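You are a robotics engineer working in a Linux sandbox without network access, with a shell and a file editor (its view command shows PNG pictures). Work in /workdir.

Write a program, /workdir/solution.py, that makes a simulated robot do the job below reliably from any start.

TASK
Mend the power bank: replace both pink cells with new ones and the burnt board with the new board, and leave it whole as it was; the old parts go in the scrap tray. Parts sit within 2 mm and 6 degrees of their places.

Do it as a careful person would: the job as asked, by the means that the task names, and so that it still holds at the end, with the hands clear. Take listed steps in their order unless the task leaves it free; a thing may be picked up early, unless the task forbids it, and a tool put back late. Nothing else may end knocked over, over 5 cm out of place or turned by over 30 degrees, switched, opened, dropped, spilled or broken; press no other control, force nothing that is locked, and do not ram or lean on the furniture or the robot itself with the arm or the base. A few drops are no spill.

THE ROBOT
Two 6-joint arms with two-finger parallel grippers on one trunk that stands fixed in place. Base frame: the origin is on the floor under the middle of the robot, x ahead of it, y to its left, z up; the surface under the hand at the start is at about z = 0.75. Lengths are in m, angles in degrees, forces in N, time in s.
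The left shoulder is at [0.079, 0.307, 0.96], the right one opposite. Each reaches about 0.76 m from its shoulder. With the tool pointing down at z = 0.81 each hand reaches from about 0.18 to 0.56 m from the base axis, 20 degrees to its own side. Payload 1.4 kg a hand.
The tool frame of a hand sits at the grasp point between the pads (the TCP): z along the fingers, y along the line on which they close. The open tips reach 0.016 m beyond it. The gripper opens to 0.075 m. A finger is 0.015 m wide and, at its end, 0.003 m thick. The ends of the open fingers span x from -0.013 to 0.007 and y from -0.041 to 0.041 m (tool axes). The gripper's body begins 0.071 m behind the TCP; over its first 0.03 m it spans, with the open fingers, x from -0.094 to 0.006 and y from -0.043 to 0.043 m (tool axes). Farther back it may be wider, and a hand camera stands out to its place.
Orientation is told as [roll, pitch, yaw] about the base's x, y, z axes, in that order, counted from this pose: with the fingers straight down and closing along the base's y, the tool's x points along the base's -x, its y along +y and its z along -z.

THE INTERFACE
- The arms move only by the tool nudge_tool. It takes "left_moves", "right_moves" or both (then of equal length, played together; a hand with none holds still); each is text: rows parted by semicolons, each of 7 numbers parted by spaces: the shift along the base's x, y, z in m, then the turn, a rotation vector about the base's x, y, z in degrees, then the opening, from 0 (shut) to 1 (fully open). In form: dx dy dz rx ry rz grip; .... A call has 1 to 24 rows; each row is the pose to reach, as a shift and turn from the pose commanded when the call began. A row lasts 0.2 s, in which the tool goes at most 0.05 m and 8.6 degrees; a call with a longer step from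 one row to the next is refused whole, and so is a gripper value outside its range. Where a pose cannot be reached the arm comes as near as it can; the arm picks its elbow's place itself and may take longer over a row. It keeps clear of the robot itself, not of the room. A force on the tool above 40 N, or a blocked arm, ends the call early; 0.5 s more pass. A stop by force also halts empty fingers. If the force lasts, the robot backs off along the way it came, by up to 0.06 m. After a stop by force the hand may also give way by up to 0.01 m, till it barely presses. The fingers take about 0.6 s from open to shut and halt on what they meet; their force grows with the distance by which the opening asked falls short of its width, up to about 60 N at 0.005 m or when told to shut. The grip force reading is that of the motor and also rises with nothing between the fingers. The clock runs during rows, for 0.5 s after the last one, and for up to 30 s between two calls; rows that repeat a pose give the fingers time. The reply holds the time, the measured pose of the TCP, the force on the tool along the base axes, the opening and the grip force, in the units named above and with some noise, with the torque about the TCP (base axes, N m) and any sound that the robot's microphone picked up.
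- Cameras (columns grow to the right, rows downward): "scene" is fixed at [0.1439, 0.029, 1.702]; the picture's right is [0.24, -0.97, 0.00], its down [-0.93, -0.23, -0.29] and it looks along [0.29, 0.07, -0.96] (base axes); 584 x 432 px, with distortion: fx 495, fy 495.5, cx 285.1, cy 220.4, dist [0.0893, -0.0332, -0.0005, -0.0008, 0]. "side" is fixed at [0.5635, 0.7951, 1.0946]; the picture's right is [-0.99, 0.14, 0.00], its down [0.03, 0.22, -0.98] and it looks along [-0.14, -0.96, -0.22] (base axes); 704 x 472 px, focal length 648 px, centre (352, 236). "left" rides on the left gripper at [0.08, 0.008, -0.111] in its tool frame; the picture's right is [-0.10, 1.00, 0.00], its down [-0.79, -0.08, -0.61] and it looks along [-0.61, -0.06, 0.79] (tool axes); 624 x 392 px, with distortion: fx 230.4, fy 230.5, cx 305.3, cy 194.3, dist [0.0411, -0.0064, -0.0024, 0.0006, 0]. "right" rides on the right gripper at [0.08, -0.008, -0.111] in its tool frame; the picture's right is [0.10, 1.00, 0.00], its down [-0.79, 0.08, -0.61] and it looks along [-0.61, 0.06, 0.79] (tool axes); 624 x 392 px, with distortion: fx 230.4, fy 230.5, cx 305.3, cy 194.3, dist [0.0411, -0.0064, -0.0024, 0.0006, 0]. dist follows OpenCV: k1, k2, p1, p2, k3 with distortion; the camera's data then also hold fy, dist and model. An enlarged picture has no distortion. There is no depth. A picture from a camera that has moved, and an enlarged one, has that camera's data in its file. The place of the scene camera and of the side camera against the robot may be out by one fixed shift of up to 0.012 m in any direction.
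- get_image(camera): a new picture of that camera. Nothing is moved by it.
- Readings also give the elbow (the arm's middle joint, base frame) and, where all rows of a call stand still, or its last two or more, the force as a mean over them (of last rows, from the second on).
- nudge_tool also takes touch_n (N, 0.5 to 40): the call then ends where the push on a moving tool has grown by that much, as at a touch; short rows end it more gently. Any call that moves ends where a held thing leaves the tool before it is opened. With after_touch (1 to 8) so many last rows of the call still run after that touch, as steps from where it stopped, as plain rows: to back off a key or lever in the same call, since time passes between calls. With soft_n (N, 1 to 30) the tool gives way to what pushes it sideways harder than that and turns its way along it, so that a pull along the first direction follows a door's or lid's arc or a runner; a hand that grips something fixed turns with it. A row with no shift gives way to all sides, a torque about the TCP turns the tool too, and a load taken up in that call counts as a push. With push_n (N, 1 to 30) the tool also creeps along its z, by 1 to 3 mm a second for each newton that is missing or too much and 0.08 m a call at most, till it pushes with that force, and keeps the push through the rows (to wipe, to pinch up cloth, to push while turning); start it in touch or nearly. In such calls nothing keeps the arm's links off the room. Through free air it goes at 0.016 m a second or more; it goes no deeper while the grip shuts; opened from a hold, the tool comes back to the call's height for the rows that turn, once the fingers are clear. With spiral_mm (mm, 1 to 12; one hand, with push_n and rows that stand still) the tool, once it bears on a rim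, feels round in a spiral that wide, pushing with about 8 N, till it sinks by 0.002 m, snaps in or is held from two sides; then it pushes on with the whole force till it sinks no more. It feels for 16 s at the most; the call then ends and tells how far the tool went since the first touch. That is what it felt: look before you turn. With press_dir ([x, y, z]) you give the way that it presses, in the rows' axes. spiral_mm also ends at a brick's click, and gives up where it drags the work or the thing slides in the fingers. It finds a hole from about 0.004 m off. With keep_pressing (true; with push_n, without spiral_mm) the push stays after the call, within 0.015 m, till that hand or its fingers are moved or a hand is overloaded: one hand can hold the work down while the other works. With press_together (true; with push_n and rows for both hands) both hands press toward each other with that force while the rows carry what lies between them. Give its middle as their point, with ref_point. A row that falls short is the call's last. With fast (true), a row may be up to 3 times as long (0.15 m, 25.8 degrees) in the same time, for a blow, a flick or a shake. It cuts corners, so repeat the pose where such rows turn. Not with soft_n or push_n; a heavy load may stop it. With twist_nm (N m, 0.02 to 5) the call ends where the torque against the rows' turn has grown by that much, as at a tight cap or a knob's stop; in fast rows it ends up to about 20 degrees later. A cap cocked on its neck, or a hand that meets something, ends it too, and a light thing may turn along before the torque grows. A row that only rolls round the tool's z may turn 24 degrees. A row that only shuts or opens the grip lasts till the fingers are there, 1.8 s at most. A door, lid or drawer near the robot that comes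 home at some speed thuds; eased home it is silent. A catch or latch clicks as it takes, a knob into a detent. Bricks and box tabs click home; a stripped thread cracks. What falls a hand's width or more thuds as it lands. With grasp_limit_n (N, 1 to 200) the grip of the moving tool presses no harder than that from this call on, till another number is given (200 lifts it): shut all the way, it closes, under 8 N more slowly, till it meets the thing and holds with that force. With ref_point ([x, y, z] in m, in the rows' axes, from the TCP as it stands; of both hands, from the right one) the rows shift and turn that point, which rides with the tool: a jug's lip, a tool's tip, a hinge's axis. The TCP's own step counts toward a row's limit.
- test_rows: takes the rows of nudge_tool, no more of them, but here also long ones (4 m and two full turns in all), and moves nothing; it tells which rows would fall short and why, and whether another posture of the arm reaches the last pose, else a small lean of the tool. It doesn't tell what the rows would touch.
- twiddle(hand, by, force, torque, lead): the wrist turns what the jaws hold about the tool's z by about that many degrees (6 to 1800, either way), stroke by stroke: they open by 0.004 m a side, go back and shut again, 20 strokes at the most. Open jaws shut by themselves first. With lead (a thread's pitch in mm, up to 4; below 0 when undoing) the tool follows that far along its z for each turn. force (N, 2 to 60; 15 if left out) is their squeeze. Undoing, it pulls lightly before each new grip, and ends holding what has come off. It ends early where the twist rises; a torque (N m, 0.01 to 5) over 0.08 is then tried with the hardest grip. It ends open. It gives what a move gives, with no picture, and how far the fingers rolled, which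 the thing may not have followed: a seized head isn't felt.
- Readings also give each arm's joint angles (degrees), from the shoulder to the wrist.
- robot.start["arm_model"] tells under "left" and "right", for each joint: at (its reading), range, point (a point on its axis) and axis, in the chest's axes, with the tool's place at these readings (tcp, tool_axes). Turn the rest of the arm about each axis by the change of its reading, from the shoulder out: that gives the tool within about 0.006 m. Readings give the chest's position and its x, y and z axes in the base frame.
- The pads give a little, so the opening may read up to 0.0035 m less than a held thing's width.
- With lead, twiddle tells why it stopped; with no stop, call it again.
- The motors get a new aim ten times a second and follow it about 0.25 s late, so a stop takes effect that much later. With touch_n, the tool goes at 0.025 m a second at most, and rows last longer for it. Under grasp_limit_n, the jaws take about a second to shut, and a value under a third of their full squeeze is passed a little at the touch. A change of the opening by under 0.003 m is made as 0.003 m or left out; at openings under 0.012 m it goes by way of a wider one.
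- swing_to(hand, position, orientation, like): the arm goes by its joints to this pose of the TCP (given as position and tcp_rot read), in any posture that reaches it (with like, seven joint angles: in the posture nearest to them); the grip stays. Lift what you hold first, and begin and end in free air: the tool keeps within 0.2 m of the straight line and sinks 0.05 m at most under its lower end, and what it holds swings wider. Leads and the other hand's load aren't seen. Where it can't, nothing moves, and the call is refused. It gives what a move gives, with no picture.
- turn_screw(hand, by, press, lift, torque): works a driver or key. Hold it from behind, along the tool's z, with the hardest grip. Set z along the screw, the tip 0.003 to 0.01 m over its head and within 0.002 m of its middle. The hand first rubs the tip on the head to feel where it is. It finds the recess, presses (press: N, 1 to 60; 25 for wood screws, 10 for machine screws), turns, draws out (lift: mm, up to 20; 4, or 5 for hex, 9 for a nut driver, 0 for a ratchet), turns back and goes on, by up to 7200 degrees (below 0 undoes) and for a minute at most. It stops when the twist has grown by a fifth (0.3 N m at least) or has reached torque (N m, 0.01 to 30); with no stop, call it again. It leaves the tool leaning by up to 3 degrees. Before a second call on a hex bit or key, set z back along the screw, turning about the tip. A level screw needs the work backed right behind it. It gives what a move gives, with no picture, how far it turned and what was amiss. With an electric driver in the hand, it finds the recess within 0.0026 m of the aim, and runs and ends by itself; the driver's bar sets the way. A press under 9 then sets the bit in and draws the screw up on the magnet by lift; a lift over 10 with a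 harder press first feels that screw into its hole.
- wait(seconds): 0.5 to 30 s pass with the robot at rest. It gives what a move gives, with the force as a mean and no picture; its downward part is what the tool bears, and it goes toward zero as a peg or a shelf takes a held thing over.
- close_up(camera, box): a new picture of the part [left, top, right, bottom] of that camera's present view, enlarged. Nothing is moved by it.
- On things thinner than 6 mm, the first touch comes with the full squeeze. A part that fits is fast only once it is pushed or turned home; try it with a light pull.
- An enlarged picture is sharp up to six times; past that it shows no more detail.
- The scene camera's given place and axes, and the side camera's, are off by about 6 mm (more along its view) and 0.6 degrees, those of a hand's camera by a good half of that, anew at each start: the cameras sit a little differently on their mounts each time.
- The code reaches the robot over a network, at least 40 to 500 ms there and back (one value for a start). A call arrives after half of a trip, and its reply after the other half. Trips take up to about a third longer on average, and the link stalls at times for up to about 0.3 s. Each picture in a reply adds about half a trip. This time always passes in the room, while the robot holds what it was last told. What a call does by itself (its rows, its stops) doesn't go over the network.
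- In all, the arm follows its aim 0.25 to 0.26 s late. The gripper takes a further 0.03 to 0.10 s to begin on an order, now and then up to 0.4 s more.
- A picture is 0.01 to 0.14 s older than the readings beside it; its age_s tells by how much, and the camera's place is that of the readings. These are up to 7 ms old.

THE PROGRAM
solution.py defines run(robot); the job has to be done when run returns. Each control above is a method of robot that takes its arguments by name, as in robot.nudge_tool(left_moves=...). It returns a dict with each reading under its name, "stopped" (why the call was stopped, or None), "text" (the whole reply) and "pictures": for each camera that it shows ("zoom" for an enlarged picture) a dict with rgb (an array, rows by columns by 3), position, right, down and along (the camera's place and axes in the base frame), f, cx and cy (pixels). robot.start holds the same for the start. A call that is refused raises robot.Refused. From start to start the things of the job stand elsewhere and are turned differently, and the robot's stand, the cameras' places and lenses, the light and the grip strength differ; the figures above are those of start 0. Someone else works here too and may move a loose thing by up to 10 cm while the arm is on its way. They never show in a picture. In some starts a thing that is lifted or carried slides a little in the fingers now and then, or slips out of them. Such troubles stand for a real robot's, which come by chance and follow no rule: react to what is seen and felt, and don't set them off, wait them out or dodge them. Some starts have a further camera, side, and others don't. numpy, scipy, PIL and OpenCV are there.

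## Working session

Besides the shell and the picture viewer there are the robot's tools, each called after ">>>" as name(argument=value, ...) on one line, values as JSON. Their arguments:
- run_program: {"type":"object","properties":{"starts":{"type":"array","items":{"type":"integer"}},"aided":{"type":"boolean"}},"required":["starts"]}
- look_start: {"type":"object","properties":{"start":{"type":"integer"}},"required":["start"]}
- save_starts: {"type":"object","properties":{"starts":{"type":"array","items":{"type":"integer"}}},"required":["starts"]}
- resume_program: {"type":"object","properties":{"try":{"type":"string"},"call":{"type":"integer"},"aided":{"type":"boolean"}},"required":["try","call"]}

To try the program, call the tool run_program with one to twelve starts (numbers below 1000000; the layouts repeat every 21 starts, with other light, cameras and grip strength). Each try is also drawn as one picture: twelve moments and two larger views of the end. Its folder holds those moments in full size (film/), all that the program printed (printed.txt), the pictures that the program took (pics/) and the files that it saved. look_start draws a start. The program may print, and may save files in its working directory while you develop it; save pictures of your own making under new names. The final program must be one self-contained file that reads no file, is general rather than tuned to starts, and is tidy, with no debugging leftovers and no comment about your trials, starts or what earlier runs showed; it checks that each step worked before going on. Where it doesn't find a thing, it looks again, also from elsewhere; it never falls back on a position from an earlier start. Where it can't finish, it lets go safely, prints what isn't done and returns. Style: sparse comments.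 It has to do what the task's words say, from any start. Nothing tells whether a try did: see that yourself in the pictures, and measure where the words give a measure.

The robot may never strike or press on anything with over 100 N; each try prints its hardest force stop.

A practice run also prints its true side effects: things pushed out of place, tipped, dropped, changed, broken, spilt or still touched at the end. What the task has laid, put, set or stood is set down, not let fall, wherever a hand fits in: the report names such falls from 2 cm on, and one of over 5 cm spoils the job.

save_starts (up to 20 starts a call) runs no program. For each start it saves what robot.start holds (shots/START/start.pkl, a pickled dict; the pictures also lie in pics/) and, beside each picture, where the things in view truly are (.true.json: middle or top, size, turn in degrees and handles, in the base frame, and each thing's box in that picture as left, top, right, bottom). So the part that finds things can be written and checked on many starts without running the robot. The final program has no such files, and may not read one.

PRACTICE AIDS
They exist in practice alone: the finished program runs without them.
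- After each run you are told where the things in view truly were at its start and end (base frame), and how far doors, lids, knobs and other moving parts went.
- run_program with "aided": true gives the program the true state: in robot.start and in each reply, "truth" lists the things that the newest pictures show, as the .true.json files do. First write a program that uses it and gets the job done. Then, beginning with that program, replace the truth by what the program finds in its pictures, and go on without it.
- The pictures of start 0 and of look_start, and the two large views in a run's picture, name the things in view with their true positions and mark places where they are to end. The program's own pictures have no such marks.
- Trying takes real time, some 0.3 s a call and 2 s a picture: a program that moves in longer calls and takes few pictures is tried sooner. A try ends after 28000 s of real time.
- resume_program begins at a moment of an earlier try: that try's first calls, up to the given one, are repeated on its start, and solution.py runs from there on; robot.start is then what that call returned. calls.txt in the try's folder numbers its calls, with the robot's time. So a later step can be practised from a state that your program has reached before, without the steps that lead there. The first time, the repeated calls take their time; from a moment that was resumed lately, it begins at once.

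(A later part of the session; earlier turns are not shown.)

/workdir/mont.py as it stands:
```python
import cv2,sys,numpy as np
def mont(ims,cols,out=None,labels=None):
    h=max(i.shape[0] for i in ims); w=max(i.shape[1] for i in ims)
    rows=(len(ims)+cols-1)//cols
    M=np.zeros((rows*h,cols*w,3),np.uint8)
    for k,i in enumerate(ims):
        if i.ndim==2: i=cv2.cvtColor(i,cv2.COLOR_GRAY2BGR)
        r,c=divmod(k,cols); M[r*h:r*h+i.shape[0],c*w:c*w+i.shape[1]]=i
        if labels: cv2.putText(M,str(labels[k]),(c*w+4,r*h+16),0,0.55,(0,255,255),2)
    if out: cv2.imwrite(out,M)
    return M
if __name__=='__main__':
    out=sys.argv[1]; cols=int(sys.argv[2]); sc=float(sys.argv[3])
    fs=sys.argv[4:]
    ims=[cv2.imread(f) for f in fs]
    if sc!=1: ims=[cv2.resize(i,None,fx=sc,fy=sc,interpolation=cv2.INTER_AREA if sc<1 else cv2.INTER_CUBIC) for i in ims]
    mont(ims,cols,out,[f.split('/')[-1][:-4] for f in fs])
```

>>> run_program(starts=[0,4,11,12,13,14,15,16,17,18,19,30], aided=true)

```text
start 0: the program ran to its end; ended at 1020 s after 592 calls; force stops 0; side effects: none; picture: runs/036_start0/film.png
truly, at the start (base frame, m): power bank case middle [0.455, -0.157, 0.763], turned -107.0 degrees; new board middle [0.521, 0.118, 0.766], turned -146.0 degrees; new green cell middle [0.629, 0.052, 0.759], turned 116.0 degrees; new green cell middle [0.519, -0.003, 0.759], turned 127.0 degrees; white power bank lid middle [0.46, -0.144, 0.768], turned -107.0 degrees; burnt board middle [0.471, -0.108, 0.763], turned -107.0 degrees; scrap tray top [0.368, -0.04, 0.754], turned -66.0 degrees; large water bottle middle [0.366, -0.395, 0.907], turned -95.0 degrees; red scrap tray middle [0.368, -0.04, 0.765], turned -66.0 degrees; clear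 swing hood middle [0.474, -0.575, 0.943], turned to -0.0 degrees (shut 0.0, open 72.0); white glue spreader middle [0.629, -0.29, 0.753], turned -127.0 degrees; blue swing-hood box middle [0.482, -0.583, 0.912], turned -135.0 degrees; tall black gift box lid middle [0.563, -0.543, 0.946], turned -135.0 degrees; tall black gift box middle [0.563, -0.543, 0.92], turned -135.0 degrees; warmer switch middle [0.637, -0.051, 0.783], slid to -0.0 (shut 0.0, open 0.016); white spares tray middle [0.547, 0.15, 0.756], turned -146.0 degrees
truly, at the end (base frame, m): power bank case middle [0.487, -0.18, 0.763], turned -43.0 degrees; new board middle [0.521, 0.118, 0.766], turned -146.0 degrees; new green cell middle [0.629, 0.052, 0.759], turned 116.0 degrees; new green cell middle [0.519, -0.003, 0.759], turned 127.0 degrees; white power bank lid middle [0.476, -0.171, 0.768], turned -43.0 degrees; burnt board middle [0.45, -0.146, 0.763], turned -43.0 degrees; scrap tray top [0.368, -0.04, 0.754], turned -66.0 degrees; blue bottle cap middle [0.366, -0.395, 1.061], turned -95.0 degrees; large water bottle middle [0.366, -0.395, 0.907], turned -95.0 degrees; clear swing hood middle [0.474, -0.575, 0.943], turned to -0.0 degrees (shut 0.0, open 72.0); blue swing-hood box middle [0.482, -0.583, 0.912], turned -135.0 degrees; tall black gift box lid middle [0.563, -0.543, 0.946], turned -135.0 degrees; white lotion bottle cap middle [0.482, -0.68, 1.048], turned -108.0 degrees; steel wristwatch middle [0.35, -0.685, 0.899], turned -107.0 degrees; tall black gift box middle [0.563, -0.543, 0.92], turned -135.0 degrees; pink lip care carton middle [0.533, -0.621, 0.932], turned -115.0 degrees
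truly, parts that move: clear swing hood turns from 0 (shut) to 72 (open) degrees: -0 at the start, -0 to -0 on the way, -0 at the end; warmer switch slides from 0 (shut) to 16 (open) mm: -0 at the start, -0 to -0 on the way, -0 at the end
Setback: something is in the way of the lid
Setback: the power bank is not to be seen
Setback: the power bank cannot be found
Setback: the power bank cannot be found
Setback: the power bank cannot be found
Setback: the power bank cannot be found
Setback: the power bank cannot be found
Setback: the power bank cannot be found
Giving up: the power bank cannot be found
Not done: the pink cell is not in the scrap tray; the pink cell is not in the scrap tray; the burnt board is not in the scrap tray; the new cell is not in its place; the new cell is not in its place; the new board is not in its place; the lid is not in its place; the power bank is not back where it lay.
troubles 8 calls 592 pics 296 real 959 cpu 213

start 4: the program ran to its end; ended at 1152 s after 735 calls; force stops 0; side effects: none; picture: runs/036_start4/film.png
truly, at the start (base frame, m): power bank case middle [0.473, -0.01, 0.763], turned -79.0 degrees; new board middle [0.477, 0.146, 0.766], turned -85.0 degrees; new green cell middle [0.387, 0.316, 0.759], turned 132.0 degrees; new green cell middle [0.401, 0.153, 0.763], turned 162.0 degrees; white power bank lid middle [0.47, 0.004, 0.768], turned -79.0 degrees; burnt board middle [0.464, 0.04, 0.763], turned -79.0 degrees; scrap tray top [0.612, -0.086, 0.754], turned -46.0 degrees; white spares tray middle [0.462, 0.185, 0.756], turned -85.0 degrees; warmer switch middle [0.637, 0.114, 0.783], slid to -0.0 (shut 0.0, open 0.016); red scrap tray middle [0.612, -0.086, 0.765], turned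 -46.0 degrees
truly, at the end (base frame, m): power bank case middle [0.465, -0.01, 0.763], turned -82.0 degrees; new board middle [0.458, 0.04, 0.763], turned -82.0 degrees; new green cell middle [0.449, -0.013, 0.763], turned -82.0 degrees; new green cell middle [0.482, -0.008, 0.763], turned -82.0 degrees; white power bank lid middle [0.463, 0.003, 0.768], turned -82.0 degrees; pink cell middle [0.617, -0.062, 0.763], turned 44.0 degrees; pink cell middle [0.646, -0.092, 0.763], turned 45.0 degrees; burnt board middle [0.593, -0.105, 0.758], turned 45.0 degrees; scrap tray top [0.613, -0.086, 0.754], turned -46.0 degrees; blue bottle cap middle [0.688, -0.321, 1.061], turned -50.0 degrees; white spares tray middle [0.462, 0.185, 0.756], turned -85.0 degrees
truly, parts that move: warmer switch slides from 0 (shut) to 16 (open) mm: -0 at the start, -0 to -0 on the way, -0 at the end
The power bank is mended.
troubles 0 calls 735 pics 184 real 877 cpu 67

start 11: the program ran to its end; ended at 816 s after 546 calls; force stops 0; side effects: none; picture: runs/036_start11/film.png
truly, at the start (base frame, m): power bank case middle [0.329, -0.01, 0.763], turned -128.0 degrees; new board middle [0.38, 0.169, 0.766], turned -79.0 degrees; new green cell middle [0.416, 0.331, 0.759], turned 14.0 degrees; new green cell middle [0.498, 0.155, 0.759], turned 67.0 degrees; white power bank lid middle [0.338, 0.001, 0.768], turned -128.0 degrees; burnt board middle [0.361, 0.03, 0.763], turned -128.0 degrees; scrap tray top [0.507, -0.031, 0.754], turned -107.0 degrees; white spares tray middle [0.36, 0.206, 0.756], turned -79.0 degrees; warmer switch middle [0.537, 0.164, 0.783], slid to -0.0 (shut 0.0, open 0.016); red scrap tray middle [0.507, -0.031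, 0.765], turned -107.0 degrees; blue bottle cap middle [0.588, -0.271, 1.061], turned -50.0 degrees; screen warmer middle [0.62, 0.23, 0.785], turned -90.0 degrees; large water bottle middle [0.588, -0.271, 0.907], turned -50.0 degrees; blue opening pick middle [0.539, 0.385, 0.75], turned -81.0 degrees; blue opening pick middle [0.579, 0.386, 0.75], turned -100.0 degrees
truly, at the end (base frame, m): power bank case middle [0.329, -0.005, 0.763], turned -128.0 degrees; new board middle [0.36, 0.035, 0.763], turned -128.0 degrees; new green cell middle [0.316, 0.005, 0.763], turned -128.0 degrees; new green cell middle [0.341, -0.015, 0.763], turned -128.0 degrees; white power bank lid middle [0.337, 0.006, 0.768], turned -128.0 degrees; pink cell middle [0.534, -0.021, 0.763], turned -32.0 degrees; pink cell middle [0.52, -0.064, 0.763], turned -17.0 degrees; burnt board middle [0.485, -0.027, 0.758], turned -17.0 degrees; scrap tray top [0.51, -0.033, 0.754], turned -108.0 degrees; blue bottle cap middle [0.588, -0.271, 1.061], turned -50.0 degrees; large water bottle middle [0.588, -0.271, 0.907], turned -50.0 degrees; white spares tray middle [0.36, 0.206, 0.756], turned -79.0 degrees; clear beaker middle [0.545, 0.505, 0.853], turned -90.0 degrees
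truly, parts that move: warmer switch slides from 0 (shut) to 16 (open) mm: -0 at the start, -0 to -0 on the way, -0 at the end
The power bank is mended.
troubles 0 calls 546 pics 142 real 696 cpu 54

start 12: the program ran to its end; ended at 898 s after 630 calls; force stops 0; side effects: none; picture: runs/036_start12/film.png
truly, at the start (base frame, m): power bank case middle [0.364, -0.078, 0.763], turned -129.0 degrees; new board middle [0.407, 0.101, 0.766], turned -85.0 degrees; new green cell middle [0.494, 0.02, 0.759], turned -173.0 degrees; new green cell middle [0.484, 0.197, 0.759], turned -49.0 degrees; white power bank lid middle [0.372, -0.067, 0.768], turned -129.0 degrees; scrap tray top [0.526, -0.109, 0.754], turned 128.0 degrees; white spares tray middle [0.391, 0.14, 0.756], turned -85.0 degrees; red scrap tray middle [0.526, -0.109, 0.765], turned 128.0 degrees; large water bottle middle [0.638, -0.371, 0.907], turned -50.0 degrees; warmer switch middle [0.587, 0.064, 0.783], slid to -0.0 (shut 0.0, open 0.016); blue opening pick middle [0.589, 0.285, 0.75], turned -81.0 degrees; screen warmer middle [0.67, 0.13, 0.785], turned -90.0 degrees
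truly, at the end (base frame, m): power bank case middle [0.366, -0.073, 0.763], turned -130.0 degrees; new board middle [0.398, -0.034, 0.763], turned -130.0 degrees; new green cell middle [0.353, -0.063, 0.763], turned -130.0 degrees; new green cell middle [0.378, -0.084, 0.763], turned -130.0 degrees; yellow cell clip middle [0.366, -0.073, 0.767], turned -130.0 degrees; white power bank lid middle [0.375, -0.063, 0.768], turned -130.0 degrees; pink cell middle [0.548, -0.112, 0.763], turned -52.0 degrees; pink cell middle [0.512, -0.138, 0.763], turned -53.0 degrees; burnt board middle [0.562, -0.091, 0.758], turned -143.0 degrees; scrap tray top [0.532, -0.115, 0.754], turned 128.0 degrees; blue bottle cap middle [0.638, -0.371, 1.061], turned -50.0 degrees; antistatic brush middle [0.518, 0.499, 0.804], turned -86.0 degrees; white spares tray middle [0.391, 0.14, 0.756], turned -85.0 degrees; clear beaker middle [0.595, 0.405, 0.853], turned -90.0 degrees; large water bottle middle [0.638, -0.371, 0.907], turned -50.0 degrees
truly, parts that move: warmer switch slides from 0 (shut) to 16 (open) mm: -0 at the start, -0 to -0 on the way, -0 at the end
Setback: the right arm was stopped: out of reach
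Setback: something is in the way of the burnt board
The power bank is mended.
troubles 2 calls 630 pics 176 real 744 cpu 67

start 13: the program ran to its end; ended at 1296 s after 822 calls; force stops 0; side effects: none; picture: runs/036_start13/film.png
truly, at the start (base frame, m): power bank case middle [0.503, -0.114, 0.763], turned -154.0 degrees; new board middle [0.487, 0.141, 0.766], turned -142.0 degrees; new green cell middle [0.556, 0.063, 0.759], turned 62.0 degrees; new green cell middle [0.582, 0.296, 0.759], turned -47.0 degrees; white power bank lid middle [0.516, -0.108, 0.768], turned -154.0 degrees; burnt board middle [0.549, -0.092, 0.763], turned -154.0 degrees; scrap tray top [0.354, -0.037, 0.754], turned 50.0 degrees; large water bottle middle [0.366, -0.325, 0.907], turned -95.0 degrees; blue bottle cap middle [0.366, -0.325, 1.061], turned -95.0 degrees; red scrap tray middle [0.354, -0.037, 0.765], turned 50.0 degrees; clear swing hood middle [0.473, -0.505, 0.943], turned to -0.0 degrees (shut 0.0, open 72.0); blue swing-hood box middle [0.482, -0.512, 0.912], turned -135.0 degrees; tall black gift box lid middle [0.563, -0.472, 0.946], turned -135.0 degrees; tall black gift box middle [0.563, -0.472, 0.92], turned -135.0 degrees; white glue spreader middle [0.629, -0.22, 0.753], turned -127.0 degrees; white spares tray middle [0.511, 0.174, 0.756], turned -142.0 degrees
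truly, at the end (base frame, m): power bank case middle [0.503, -0.124, 0.763], turned -154.0 degrees; new board middle [0.549, -0.102, 0.763], turned -153.0 degrees; new green cell middle [0.51, -0.139, 0.763], turned -154.0 degrees; new green cell middle [0.496, -0.11, 0.763], turned -154.0 degrees; white power bank lid middle [0.516, -0.118, 0.768], turned -153.0 degrees; pink cell middle [0.374, -0.06, 0.763], turned -115.0 degrees; pink cell middle [0.346, -0.037, 0.763], turned -129.0 degrees; burnt board middle [0.333, -0.02, 0.758], turned -39.0 degrees; scrap tray top [0.354, -0.038, 0.754], turned 50.0 degrees; blue bottle cap middle [0.366, -0.325, 1.061], turned -95.0 degrees; large water bottle middle [0.366, -0.325, 0.907], turned -95.0 degrees; clear swing hood middle [0.473, -0.505, 0.943], turned to -0.0 degrees (shut 0.0, open 72.0); white lotion bottle cap middle [0.482, -0.609, 1.048], turned -108.0 degrees; blue swing-hood box middle [0.482, -0.512, 0.912], turned -135.0 degrees; steel wristwatch middle [0.35, -0.615, 0.899], turned -107.0 degrees; tall black gift box lid middle [0.563, -0.472, 0.946], turned -135.0 degrees
truly, parts that move: clear swing hood turns from 0 (shut) to 72 (open) degrees: -0 at the start, -0 to -0 on the way, -0 at the end; watch bracelet end turns from 0 (shut) to 100 (open) degrees: -0 at the start, -0 to -0 on the way, -0 at the end; warmer switch slides from 0 (shut) to 16 (open) mm: -0 at the start, -0 to -0 on the way, -0 at the end
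Setback: the lid did not come loose
Setback: the lid did not come loose
Setback: the lid did not come loose
The power bank is mended.
troubles 3 calls 822 pics 190 real 1095 cpu 84

start 14: the program ran to its end; ended at 384 s after 191 calls; force stops 0; side effects: none; picture: runs/036_start14/film.png
truly, at the start (base frame, m): power bank case middle [0.486, -0.126, 0.763], turned -108.0 degrees; new board middle [0.356, 0.023, 0.766], turned -88.0 degrees; new green cell middle [0.253, -0.158, 0.759], turned -65.0 degrees; new green cell middle [0.32, -0.055, 0.759], turned 174.0 degrees; white power bank lid middle [0.49, -0.112, 0.768], turned -108.0 degrees; scrap tray top [0.305, -0.265, 0.754], turned -90.0 degrees; white spares tray middle [0.343, 0.062, 0.756], turned -88.0 degrees; blue bottle cap middle [0.538, -0.421, 1.061], turned -50.0 degrees; red scrap tray middle [0.305, -0.265, 0.765], turned -90.0 degrees; large water bottle middle [0.538, -0.421, 0.907], turned -50.0 degrees; warmer switch middle [0.487, 0.014, 0.783], slid to -0.0 (shut 0.0, open 0.016); screen warmer middle [0.57, 0.08, 0.785], turned -90.0 degrees; blue opening pick middle [0.489, 0.235, 0.75], turned -81.0 degrees; blue opening pick middle [0.529, 0.236, 0.75], turned -100.0 degrees; clear beaker middle [0.495, 0.355, 0.853], turned -90.0 degrees; blue opening pick middle [0.569, 0.236, 0.75], turned -95.0 degrees
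truly, at the end (base frame, m): power bank case middle [0.399, -0.174, 0.763], turned -91.0 degrees; new board middle [0.356, 0.023, 0.766], turned -88.0 degrees; new green cell middle [0.253, -0.158, 0.759], turned -65.0 degrees; new green cell middle [0.32, -0.055, 0.759], turned 174.0 degrees; white power bank lid middle [0.4, -0.16, 0.768], turned -91.0 degrees; scrap tray top [0.301, -0.266, 0.754], turned -89.0 degrees; blue bottle cap middle [0.538, -0.421, 1.061], turned -50.0 degrees; clear beaker middle [0.495, 0.355, 0.853], turned -90.0 degrees; antistatic brush middle [0.418, 0.449, 0.804], turned -86.0 degrees; large water bottle middle [0.538, -0.421, 0.907], turned -50.0 degrees; red scrap tray middle [0.301, -0.266, 0.765], turned -89.0 degrees; water-damaged green board middle [0.505, 0.495, 0.802], turned -86.0 degrees; kitchen scale tare button middle [0.444, 0.595, 0.819], slid to -0.0 (shut 0.0, open 0.002); grey tool pot middle [0.6, 0.34, 0.84], turned -90.0 degrees; blue opening pick middle [0.489, 0.235, 0.75], turned -81.0 degrees
truly, parts that move: warmer switch slides from 0 (shut) to 16 (open) mm: -0 at the start, -0 to -0 on the way, 0 at the end; kitchen scale tare button slides from 0 (shut) to 2 (open) mm: -0 at the start, -0 to -0 on the way, -0 at the end; bath start key slides from 0 (shut) to 2 (open) mm: -0 at the start, -0 to -0 on the way, -0 at the end
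Setback: the hand missed the end of the case
Setback: something is in the way of the fingertips
Setback: the hand missed the end of the case
Setback: the hand missed the end of the case
Setback: something is in the way of the fingertips
Setback: the hand missed the end of the case
Setback: the hand missed the end of the case
Giving up: the hand missed the end of the case
Not done: the pink cell is not in the scrap tray; the pink cell is not in the scrap tray; the burnt board is not in the scrap tray; the new cell is not in its place; the new cell is not in its place; the new board is not in its place; the power bank is not back where it lay.
troubles 7 calls 191 pics 52 real 260 cpu 29

start 15: the program ran to its end; ended at 907 s after 590 calls; force stops 0; side effects: none; picture: runs/036_start15/film.png
truly, at the start (base frame, m): power bank case middle [0.342, 0.027, 0.763], turned -131.0 degrees; new board middle [0.427, 0.14, 0.766], turned -89.0 degrees; new green cell middle [0.505, -0.012, 0.759], turned -37.0 degrees; new green cell middle [0.282, 0.271, 0.759], turned -120.0 degrees; white power bank lid middle [0.351, 0.037, 0.768], turned -131.0 degrees; scrap tray top [0.355, -0.115, 0.754], turned -90.0 degrees; red scrap tray middle [0.355, -0.115, 0.765], turned -90.0 degrees; white spares tray middle [0.414, 0.18, 0.756], turned -89.0 degrees; large water bottle middle [0.588, -0.271, 0.907], turned -50.0 degrees; blue bottle cap middle [0.588, -0.271, 1.061], turned -50.0 degrees; warmer switch middle [0.537, 0.164, 0.783], slid to -0.0 (shut 0.0, open 0.016); screen warmer middle [0.62, 0.23, 0.785], turned -90.0 degrees; blue opening pick middle [0.539, 0.385, 0.75], turned -81.0 degrees
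truly, at the end (base frame, m): power bank case middle [0.338, 0.017, 0.763], turned -131.0 degrees; new board middle [0.371, 0.056, 0.763], turned -130.0 degrees; new green cell middle [0.326, 0.028, 0.763], turned -131.0 degrees; new green cell middle [0.35, 0.006, 0.763], turned -131.0 degrees; white power bank lid middle [0.347, 0.028, 0.768], turned -131.0 degrees; pink cell middle [0.341, -0.127, 0.763], turned -90.0 degrees; pink cell middle [0.396, -0.123, 0.763], turned -90.0 degrees; burnt board middle [0.374, -0.12, 0.758], turned 0.0 degrees; scrap tray top [0.359, -0.118, 0.754], turned -90.0 degrees; blue bottle cap middle [0.588, -0.271, 1.061], turned -50.0 degrees; large water bottle middle [0.588, -0.271, 0.907], turned -50.0 degrees; clear beaker middle [0.545, 0.505, 0.853], turned -90.0 degrees; white spares tray middle [0.414, 0.18, 0.756], turned -89.0 degrees; red scrap tray middle [0.359, -0.118, 0.765], turned -90.0 degrees; antistatic brush middle [0.468, 0.599, 0.804], turned -86.0 degrees
truly, parts that move: warmer switch slides from 0 (shut) to 16 (open) mm: -0 at the start, -0 to -0 on the way, -0 at the end
The power bank is mended.
troubles 0 calls 590 pics 151 real 765 cpu 68

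start 16: the program ran to its end; ended at 888 s after 647 calls; force stops 0; side effects: none; picture: runs/036_start16/film.png
truly, at the start (base frame, m): power bank case middle [0.328, -0.071, 0.763], turned -116.0 degrees; new board middle [0.369, 0.133, 0.766], turned -92.0 degrees; new green cell middle [0.465, 0.132, 0.759], turned 110.0 degrees; new green cell middle [0.226, 0.059, 0.759], turned 35.0 degrees; white power bank lid middle [0.334, -0.058, 0.768], turned -116.0 degrees; burnt board middle [0.35, -0.025, 0.763], turned -116.0 degrees; scrap tray top [0.305, -0.215, 0.754], turned -90.0 degrees; red scrap tray middle [0.305, -0.215, 0.765], turned -90.0 degrees; blue bottle cap middle [0.538, -0.371, 1.061], turned -50.0 degrees; white spares tray middle [0.358, 0.174, 0.756], turned -92.0 degrees; large water bottle middle [0.538, -0.371, 0.907], turned -50.0 degrees; warmer switch middle [0.487, 0.064, 0.783], slid to 0.0 (shut 0.0, open 0.016); screen warmer middle [0.57, 0.13, 0.785], turned -90.0 degrees; blue opening pick middle [0.489, 0.285, 0.75], turned -81.0 degrees; blue opening pick middle [0.529, 0.286, 0.75], turned -100.0 degrees; white glue spreader middle [0.65, -0.111, 0.753], turned -82.0 degrees
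truly, at the end (base frame, m): power bank case middle [0.326, -0.065, 0.763], turned -117.0 degrees; new board middle [0.35, -0.02, 0.763], turned -117.0 degrees; new green cell middle [0.34, -0.073, 0.763], turned -117.0 degrees; new green cell middle [0.312, -0.058, 0.763], turned -118.0 degrees; white power bank lid middle [0.332, -0.053, 0.768], turned -118.0 degrees; pink cell middle [0.311, -0.225, 0.763], turned -75.0 degrees; pink cell middle [0.278, -0.222, 0.763], turned -75.0 degrees; burnt board middle [0.345, -0.219, 0.758], turned -179.0 degrees; scrap tray top [0.306, -0.217, 0.754], turned -90.0 degrees; blue bottle cap middle [0.538, -0.371, 1.061], turned -50.0 degrees; large water bottle middle [0.538, -0.371, 0.907], turned -50.0 degrees; clear beaker middle [0.495, 0.405, 0.853], turned -90.0 degrees; red scrap tray middle [0.306, -0.217, 0.765], turned -90.0 degrees; white spares tray middle [0.358, 0.174, 0.756], turned -92.0 degrees; blue opening pick middle [0.489, 0.285, 0.75], turned -81.0 degrees; grey tool pot middle [0.6, 0.39, 0.84], turned -90.0 degrees
truly, parts that move: warmer switch slides from 0 (shut) to 16 (open) mm: 0 at the start, 0 to 0 on the way, 0 at the end
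Setback: the fingers do not get down beside the new cell
Setback: the left arm was stopped: out of reach
The power bank is mended.
troubles 2 calls 647 pics 162 real 751 cpu 64

start 17: the program ran to its end; ended at 1160 s after 663 calls; force stops 1, the hardest at 42 N; side effects: none; picture: runs/036_start17/film.png
truly, at the start (base frame, m): power bank case middle [0.55, 0.118, 0.763], turned -47.0 degrees; new board middle [0.489, 0.03, 0.766], turned -45.0 degrees; new green cell middle [0.342, 0.031, 0.759], turned -42.0 degrees; new green cell middle [0.675, 0.042, 0.759], turned -68.0 degrees; white power bank lid middle [0.541, 0.128, 0.768], turned -47.0 degrees; burnt board middle [0.516, 0.155, 0.763], turned -47.0 degrees; scrap tray top [0.638, -0.13, 0.754], turned -57.0 degrees; kitchen scale tare button middle [0.176, 0.523, 0.819], slid to -0.0 (shut 0.0, open 0.002); water-damaged green board middle [0.289, 0.495, 0.802], turned -41.0 degrees; antistatic brush middle [0.26, 0.401, 0.804], turned -41.0 degrees; kitchen scale middle [0.198, 0.622, 0.809], turned -45.0 degrees; clear beaker middle [0.382, 0.389, 0.853], turned -45.0 degrees; bath start key middle [0.428, 0.533, 0.85], slid to -0.0 (shut 0.0, open 0.002); bath lid middle [0.465, 0.607, 0.915], turned to -0.0 degrees (shut 0.0, open 105.0); grey tool pot middle [0.467, 0.453, 0.84], turned -45.0 degrees; ultrasonic bath middle [0.461, 0.603, 0.855], turned -45.0 degrees
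truly, at the end (base frame, m): power bank case middle [0.605, -0.002, 0.763], turned 1.0 degrees; new board middle [0.489, 0.03, 0.766], turned -45.0 degrees; new green cell middle [0.338, 0.025, 0.759], turned -40.0 degrees; new green cell middle [0.675, 0.042, 0.759], turned -68.0 degrees; white power bank lid middle [0.591, -0.002, 0.768], turned 1.0 degrees; burnt board middle [0.554, -0.003, 0.763], turned 1.0 degrees; scrap tray top [0.648, -0.145, 0.754], turned -63.0 degrees; clear beaker middle [0.382, 0.389, 0.853], turned -45.0 degrees; antistatic brush middle [0.26, 0.401, 0.804], turned -41.0 degrees; water-damaged green board middle [0.289, 0.495, 0.802], turned -41.0 degrees; kitchen scale tare button middle [0.176, 0.523, 0.819], slid to -0.0 (shut 0.0, open 0.002); grey tool pot middle [0.467, 0.453, 0.84], turned -45.0 degrees; bath start key middle [0.428, 0.533, 0.85], slid to -0.0 (shut 0.0, open 0.002); bath lid middle [0.465, 0.607, 0.915], turned to -0.0 degrees (shut 0.0, open 105.0); kitchen scale middle [0.198, 0.622, 0.809], turned -45.0 degrees; blue opening pick middle [0.462, 0.3, 0.75], turned -36.0 degrees
truly, parts that move: kitchen scale tare button slides from 0 (shut) to 2 (open) mm: -0 at the start, -0 to -0 on the way, -0 at the end; bath start key slides from 0 (shut) to 2 (open) mm: -0 at the start, -0 to -0 on the way, -0 at the end; bath lid turns from 0 (shut) to 105 (open) degrees: -0 at the start, -0 to -0 on the way, -0 at the end; warmer switch slides from 0 (shut) to 16 (open) mm: -0 at the start, -0 to -0 on the way, -0 at the end
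Setback: the lid did not come loose
Setback: the power bank is not to be seen
Setback: the right arm was stopped: out of reach
Setback: the left arm was stopped: stopped in row 12 (left hand): the force on the tool passed its limit at 42 N (the readings are from after the stop); the commanded pose is now the measured one
Setback: something is in the way of the lid
Setback: the power bank is not to be seen
Setback: the power bank cannot be found
Setback: the power bank cannot be found
Setback: the power bank cannot be found
Setback: the power bank cannot be found
Setback: the power bank cannot be found
Setback: the power bank cannot be found
Giving up: the power bank cannot be found
Not done: the pink cell is not in the scrap tray; the pink cell is not in the scrap tray; the burnt board is not in the scrap tray; the new cell is not in its place; the new cell is not in its place; the new board is not in its place; the lid is not in its place; the power bank is not back where it lay.
troubles 12 calls 662 pics 310 real 1045 cpu 223

start 18: the program ran to its end; ended at 835 s after 573 calls; force stops 0; side effects: none; picture: runs/036_start18/film.png
truly, at the start (base frame, m): power bank case middle [0.378, 0.004, 0.763], turned -54.0 degrees; new board middle [0.367, 0.125, 0.766], turned -90.0 degrees; new green cell middle [0.464, 0.232, 0.759], turned -93.0 degrees; new green cell middle [0.276, 0.294, 0.759], turned -132.0 degrees; white power bank lid middle [0.37, 0.016, 0.768], turned -54.0 degrees; burnt board middle [0.348, 0.046, 0.763], turned -54.0 degrees; scrap tray top [0.355, -0.165, 0.754], turned -90.0 degrees; white spares tray middle [0.355, 0.165, 0.756], turned -90.0 degrees; red scrap tray middle [0.355, -0.165, 0.765],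 turned -90.0 degrees; warmer switch middle [0.537, 0.114, 0.783], slid to -0.0 (shut 0.0, open 0.016); blue bottle cap middle [0.588, -0.321, 1.061], turned -50.0 degrees; large water bottle middle [0.588, -0.321, 0.907], turned -50.0 degrees; screen warmer middle [0.62, 0.18, 0.785], turned -90.0 degrees; blue opening pick middle [0.539, 0.335, 0.75], turned -81.0 degrees; blue opening pick middle [0.579, 0.336, 0.75], turned -100.0 degrees; clear beaker middle [0.545, 0.455, 0.853], turned -90.0 degrees
truly, at the end (base frame, m): power bank case middle [0.373, 0.002, 0.763], turned -54.0 degrees; new board middle [0.343, 0.043, 0.763], turned -54.0 degrees; new green cell middle [0.386, 0.011, 0.763], turned -55.0 degrees; new green cell middle [0.36, -0.008, 0.763], turned -54.0 degrees; yellow cell clip middle [0.373, 0.002, 0.767], turned -55.0 degrees; white power bank lid middle [0.365, 0.013, 0.768], turned -54.0 degrees; pink cell middle [0.36, -0.171, 0.763], turned -75.0 degrees; pink cell middle [0.319, -0.172, 0.763], turned -90.0 degrees; burnt board middle [0.392, -0.162, 0.758], turned 1.0 degrees; scrap tray top [0.357, -0.168, 0.754], turned -90.0 degrees; blue bottle cap middle [0.588, -0.321, 1.061], turned -50.0 degrees; large water bottle middle [0.588, -0.321, 0.907], turned -50.0 degrees; red scrap tray middle [0.357, -0.168, 0.765], turned -90.0 degrees; clear beaker middle [0.545, 0.455, 0.853], turned -90.0 degrees; white spares tray middle [0.355, 0.165, 0.756], turned -90.0 degrees; antistatic brush middle [0.468, 0.549, 0.804], turned -86.0 degrees
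truly, parts that move: warmer switch slides from 0 (shut) to 16 (open) mm: -0 at the start, -0 to -0 on the way, -0 at the end
Setback: the lid is not to be seen
The power bank is mended.
troubles 1 calls 573 pics 169 real 704 cpu 69

start 19: the program ran to its end; ended at 1129 s after 658 calls; force stops 0; side effects: none; picture: runs/036_start19/film.png
truly, at the start (base frame, m): power bank case middle [0.45, -0.155, 0.763], turned -103.0 degrees; new board middle [0.282, 0.0, 0.766], turned -115.0 degrees; new green cell middle [0.338, -0.097, 0.759], turned 164.0 degrees; new green cell middle [0.302, 0.243, 0.759], turned -30.0 degrees; white power bank lid middle [0.453, -0.141, 0.768], turned -103.0 degrees; scrap tray top [0.305, -0.215, 0.754], turned -90.0 degrees; white spares tray middle [0.289, 0.041, 0.756], turned -115.0 degrees; red scrap tray middle [0.305, -0.215, 0.765], turned -90.0 degrees; blue bottle cap middle [0.538, -0.371, 1.061], turned -50.0 degrees; large water bottle middle [0.538, -0.371, 0.907], turned -50.0 degrees; warmer switch middle [0.487, 0.064, 0.783], slid to -0.0 (shut 0.0, open 0.016); screen warmer middle [0.57, 0.13, 0.785], turned -90.0 degrees; blue opening pick middle [0.489, 0.285, 0.75], turned -81.0 degrees; blue opening pick middle [0.529, 0.286, 0.75], turned -100.0 degrees
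truly, at the end (base frame, m): power bank case middle [0.524, -0.149, 0.763], turned -89.0 degrees; new board middle [0.282, 0.0, 0.766], turned -115.0 degrees; new green cell middle [0.338, -0.097, 0.759], turned 164.0 degrees; new green cell middle [0.302, 0.243, 0.759], turned -30.0 degrees; white power bank lid middle [0.523, -0.135, 0.768], turned -89.0 degrees; scrap tray top [0.305, -0.215, 0.754], turned -90.0 degrees; blue bottle cap middle [0.538, -0.371, 1.061], turned -50.0 degrees; large water bottle middle [0.538, -0.371, 0.907], turned -50.0 degrees; clear beaker middle [0.495, 0.405, 0.853], turned -90.0 degrees; antistatic brush middle [0.418, 0.499, 0.804], turned -86.0 degrees; red scrap tray middle [0.305, -0.215, 0.765], turned -90.0 degrees; blue opening pick middle [0.489, 0.285, 0.75], turned -81.0 degrees; grey tool pot middle [0.6, 0.39, 0.84], turned -90.0 degrees
truly, parts that move: warmer switch slides from 0 (shut) to 16 (open) mm: -0 at the start, -0 to -0 on the way, 0 at the end
Setback: the hand missed the end of the case
Setback: the hand missed the end of the case
Setback: the hand missed the end of the case
Setback: the hand missed the end of the case
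Setback: the power bank is not to be seen
Setback: the power bank cannot be found
Setback: the power bank cannot be found
Setback: the power bank cannot be found
Setback: the power bank cannot be found
Setback: the power bank cannot be found
Setback: the power bank cannot be found
Giving up: the power bank cannot be found
Not done: the pink cell is not in the scrap tray; the pink cell is not in the scrap tray; the burnt board is not in the scrap tray; the new cell is not in its place; the new cell is not in its place; the new board is not in its place; the lid is not in its place; the power bank is not back where it lay.
troubles 11 calls 658 pics 327 real 1039 cpu 267

start 30: the program ran to its end; ended at 1013 s after 664 calls; force stops 0; side effects: none; picture: runs/036_start30/film.png
truly, at the start (base frame, m): power bank case middle [0.412, -0.057, 0.763], turned -92.0 degrees; new board middle [0.439, 0.094, 0.766], turned -70.0 degrees; new green cell middle [0.559, -0.13, 0.759], turned 34.0 degrees; new green cell middle [0.282, 0.107, 0.759], turned -116.0 degrees; white power bank lid middle [0.412, -0.043, 0.768], turned -92.0 degrees; scrap tray top [0.405, -0.215, 0.754], turned -90.0 degrees; red scrap tray middle [0.405, -0.215, 0.765], turned -90.0 degrees; white spares tray middle [0.414, 0.128, 0.756], turned -70.0 degrees; warmer switch middle [0.587, 0.064, 0.783], slid to -0.0 (shut 0.0, open 0.016); large water bottle middle [0.638, -0.371, 0.907], turned -50.0 degrees; blue bottle cap middle [0.638, -0.371, 1.061], turned -50.0 degrees; screen warmer middle [0.67, 0.13, 0.785], turned -90.0 degrees; blue opening pick middle [0.589, 0.285, 0.75], turned -81.0 degrees; blue opening pick middle [0.629, 0.286, 0.75], turned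 -100.0 degrees; clear beaker middle [0.595, 0.405, 0.853], turned -90.0 degrees
truly, at the end (base frame, m): power bank case middle [0.411, -0.051, 0.763], turned -91.0 degrees; new board middle [0.412, 0.0, 0.763], turned -91.0 degrees; new green cell middle [0.395, -0.051, 0.763], turned -90.0 degrees; new green cell middle [0.427, -0.051, 0.763], turned -91.0 degrees; yellow cell clip middle [0.411, -0.051, 0.767], turned -91.0 degrees; white power bank lid middle [0.411, -0.037, 0.768], turned -90.0 degrees; pink cell middle [0.388, -0.223, 0.763], turned -90.0 degrees; pink cell middle [0.437, -0.225, 0.763], turned -90.0 degrees; burnt board middle [0.418, -0.215, 0.758], turned 0.0 degrees; scrap tray top [0.407, -0.217, 0.754], turned -90.0 degrees; blue bottle cap middle [0.638, -0.371, 1.061], turned -50.0 degrees; red scrap tray middle [0.407, -0.217, 0.765], turned -90.0 degrees; antistatic brush middle [0.518, 0.499, 0.804], turned -86.0 degrees; clear beaker middle [0.595, 0.405, 0.853], turned -90.0 degrees; large water bottle middle [0.638, -0.371, 0.907], turned -50.0 degrees
truly, parts that move: warmer switch slides from 0 (shut) to 16 (open) mm: -0 at the start, -0 to -0 on the way, -0 at the end
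The power bank is mended.
troubles 0 calls 664 pics 185 real 831 cpu 73
```

```bash
cd /workdir; cp -r src snap/036; ./lg 036_start0 1 48; echo; ./lg 036_start14 1 45
```

```text
PICK_UP c27 power bank [right cost 0.6 B tilt -10 roll 0 last [ 325. -170.] -50]
  way right cost 0.1 top 380
  down [-0.2 -0.4 -0.4 0. -0.2 0.1] q [ 21. 43. 94. 36. 82. -51.] F [ 0. 0.1 -0.5]
  >> c45 nudge_tool  heard: pop
  grip 0 -> 57.4
SET_DOWN c47 power bank [ 325. -170.] -50 
  way right cost 0.0 top 98
  down [-0. 0. -0.8 -0. -0.3 -0.1] q [ 26. 25. 127. 30. 80. -103.] F [ 0.9 0. -3.6]
  press 4 [ 0. 0. -9.8 0. 0. 0. ] -> [-0.8 0.2 0.1 0.1 0.1 0.1] over 8
  >> c58 nudge_tool  heard: snap
  grip 67 -> 67.3
PULL_OUT c62 lid [left cost 3.3 A tilt -35 roll 0 mat [ 440. -160.] -60]
HOLD_CASE c62 right [54. -3.] -120 
  way right cost 0.3 top 397
  down [ 0.3 0.2 -0.7 0.2 -0.1 -0.1] q [ 4. 35. 108. 39. 65. -6.] F [-0. 0.9 -2.8]
  press 18  -> [ 0.6 -1.8 -2.4 -0.6 -0.2 0.1] over 39
  way left cost 0.0 top 367
  down [ 0.2 -0.3 -0.5 -0. -0.3 -0.1] q [61. 45. 92. 6. 94. 12.] F [ 0.3 -0.2 -0.5]
  grip 0 -> 57.1
  way right cost 0.0 top 372
SET_DOWN c113 lid [ 440. -160.] -60 
  way left cost 0.0 top 75
  down [13.1 2. 11.3 0.2 -3.4 -0.3] q [48. 61. 63. 17. 81. -7.] F [-0.3 0.8 -4.2]
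  !! c120 something is in the way of the lid
RECOVER c120
SET_DOWN c123 lid [ 460. -160.] -45 
  way left cost 0.0 top 57
  down [12.2 0.5 11.1 0.1 -3.3 0.3] q [49. 64. 57. 19. 91. 6.] F [-1.7 1. -2.8]
  press 4 z 11.7 -> z 11.9 over 37
  grip 67 -> 67.0
PULL_OUT c136 cell clip [left cost 4.5 A tilt -40 roll 0 mat [ 280. -260.] -75]
HOLD_CASE c136 right [54. -3.] -120 
  way left cost 0.0 top 367
  way right cost 0.4 top 372
  !! c140 the power bank is not to be seen
RECOVER c140
FIND c140 power bank
  way right cost 0.3 top 372
  !! c218 the power bank cannot be found
RECOVER c218
FIND c218 power bank
  !! c290 the power bank cannot be found
RECOVER c290
FIND c290 power bank
  !! c368 the power bank cannot be found
RECOVER c368
FIND c368 power bank
  !! c444 the power bank cannot be found

PICK_UP c27 power bank [right cost 0.0 A tilt -18 roll 0 last [ 400. -140.] 90]
  way right cost 0.0 top 363
  down [-0.3 -0.3 0.2 -0.1 -0.1 -0.1] q [ 25. 53. 75. 39. 78. -50.] F [ 0.2 0.2 -0.8]
  grip 0 -> 57.5
SET_DOWN c52 power bank [ 400. -140.] 90 
  way right cost 0.0 top 49
  down [ 0.9 -0.3 -1.1 -0.1 0.1 -0.1] q [ 25. 34. 109. 28. 75. -68.] F [ 0.7 0.2 -1.5]
  press 4 [ 0. 0. -9.8 0. 0. 0. ] -> [-0.5 -0.1 -0.4 -0. 0.1 0. ] over 13
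  grip 68 -> 67.5
PULL_OUT c65 lid [right cost 4.1 A tilt -30 roll 0 mat [ 500. -160.] 90]
HOLD_CASE c65 left [57.  0.] 90 
  way right cost 0.0 top 371
  way left cost 0.0 top 367
  down [-0.9 0.6 -4.6 0.2 0.1 -0. ] q [38. 56. 76. 25. 63. 37.] F [ 0.3 -1. -1.1]
  press 18  -> [ -0.5 12.5 -22.2 6.8 -4.5 -1.8] over 83
  !! c81 the hand missed the end of the case
RECOVER c81
  way left cost 0.0 top 370
PULL_OUT c86 lid [right cost 5.7 A tilt -18 roll 0 mat [ 500. -160.] 90]
HOLD_CASE c86 left [61.  0.] 90 
  way left cost 0.0 top 363
  down [ 6.8 -5.2 15.7 -2.5 -2.6 -0.8] q [34. 53. 92. -7. 46. 43.] F [ 0.1 -3. -5.3]
  !! c100 something is in the way of the fingertips
RECOVER c100
PULL_OUT c103 lid [right cost 6.5 A tilt -35 roll 0 mat [ 500. -160.] 90]
HOLD_CASE c103 left [54.  3.] 120 
  way left cost 0.0 top 101
  down [-0.1 0.9 -4.5 0. 0.1 -0. ] q [43. 48. 87. 20. 83. 68.] F [-0.1 0.3 0.4]
  press 24  -> [-13.5 16. -23.3 4.5 2.6 -0.2] over 90
  !! c115 the hand missed the end of the case
RECOVER c115
  way left cost 0.0 top 369
PULL_OUT c120 lid [right cost 8.9 A tilt -40 roll 0 mat [ 500. -160.] 90]
HOLD_CASE c120 left [55.  0.] 90 
  way left cost 0.0 top 360
  down [-0.1 -0.4 -6.1 0.2 0.4 -0.1] q [41. 60. 63. 40. 71. 37.] F [-0.1 -0.6 -0.9]
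  press 27  -> [ -8.2 13.3 -22.4 4. 1.3 -0.1] over 94
  !! c133 the hand missed the end of the case
RECOVER c133
  way left cost 0.0 top 369
PULL_OUT c138 lid [right cost 9.5 A tilt -40 roll 0 mat [ 500. -160.] 90]
HOLD_CASE c138 left [56. -5.] 150 
  way left cost 0.0 top 359
  down [-0.4 -0.7 12.3 0.1 0.5 0.2] q [35. 65. 57. 55. 55. 89.] F [ 1.4 -4.4 -3.7]
  !! c152 something is in the way of the fingertips
```

```bash
cd /workdir && for s in 14 19 17; do grep -m7 "power bank" runs/036_start$s/log.txt | cut -c1-100; done; cat fm.py
```

```text
    f5 s spot:power bank 0.74 239 [-0.4 -2.6 -0.5 -0.6 0. 2.8]
    f6 s spot:power bank 0.23 86 [ 2. -2.4 -0.7 -0. -0.2 2.9]
    f7 s spot:power bank 0.48 152 [-2.7 -9.9 -0.4 -0.2 -0.1 2.9]
PICK_UP c27 power bank [right cost 0.0 A tilt -18 roll 0 last [ 400. -140.] 90]
    f22 r m:power bank 0.64 172 [11.1 10.1 7.3 -1.3 -0.9 0.4]
    f23 r m:power bank 0.66 158 [ 0.4 0.2 0.1 -0.2 -0.3 -0. ]
    f24 r m:power bank 0.60 182 [ 0.2 -1.3 0.1 0.2 -0.8 -0.2]
    f5 s spot:power bank 0.67 144 [ 1.1 2.8 1.5 -0.1 0.1 -3. ]
    f6 s spot:power bank 0.22 76 [-4.7 0.8 0.6 -3.5 0.7 -3. ]
    f7 s spot:power bank 0.36 77 [-0.7 -3. -1.4 0.6 0.4 -3.1]
    f22 l m:power bank 0.77 267 [ 4. 3.4 3.6 -0.6 0.6 0.2]
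    f23 l m:power bank 0.78 300 [ 2.1 1.5 -0.2 -0.3 0.3 0.2]
    f24 l m:power bank 0.78 300 [ 0.2 0.5 -1.1 -0. 0. 0. ]
    f25 l m:power bank 0.73 223 [-0.4 -2.8 0.5 -0.2 -0.1 -0.1]
    f5 s spot:power bank 0.92 296 [-3.1 0.7 1.1 0.4 0.1 3.5]
    f6 s spot:power bank 0.31 89 [-8.4 -0.1 5.2 -0.3 0. -6.5]
    f7 s spot:power bank 0.53 164 [-9.5 7.1 1.7 -0.2 -0.4 3.3]
PICK_UP c26 power bank [left cost 0.0 A tilt -18 roll 0 last [370. 130.] 50]
    f21 l m:power bank 0.92 196 [-11.3 4.8 1. -0.2 1.7 0.1]
    f22 l m:power bank 0.78 216 [ 0.1 1.8 -0.6 -0.9 -0.3 0.2]
    f23 l m:power bank 0.80 250 [ 1.9 -0.8 -1.2 1.1 0.6 0.2]
import sys,cv2
from mont import mont
run=sys.argv[1]; cols=int(sys.argv[2]); sc=float(sys.argv[3]); ids=[]
for a in sys.argv[4:]:
    if '-' in a: x,y=a.split('-'); ids+=range(int(x),int(y)+1)
    else: ids.append(int(a))
ims=[cv2.imread(f'runs/{run}/f{i:04d}.jpg') for i in ids]
mont([cv2.resize(i,(int(624*sc),int(i.shape[0]*624*sc/i.shape[1])),interpolation=cv2.INTER_AREA) for i in ims if i is not None],cols,'v/a.png')
```

```bash
cd /workdir && python3 - <<'E'
import cv2
from mont import mont
ims=[cv2.resize(cv2.imread(f'runs/036_start{s}/f{i:04d}.jpg'),(400,280),interpolation=cv2.INTER_AREA) for s,i in ((14,5),(14,7),(14,23),(19,5),(19,7),(19,23))]
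mont(ims,3,'v/a.png')
E
```

```text
(no output)
```

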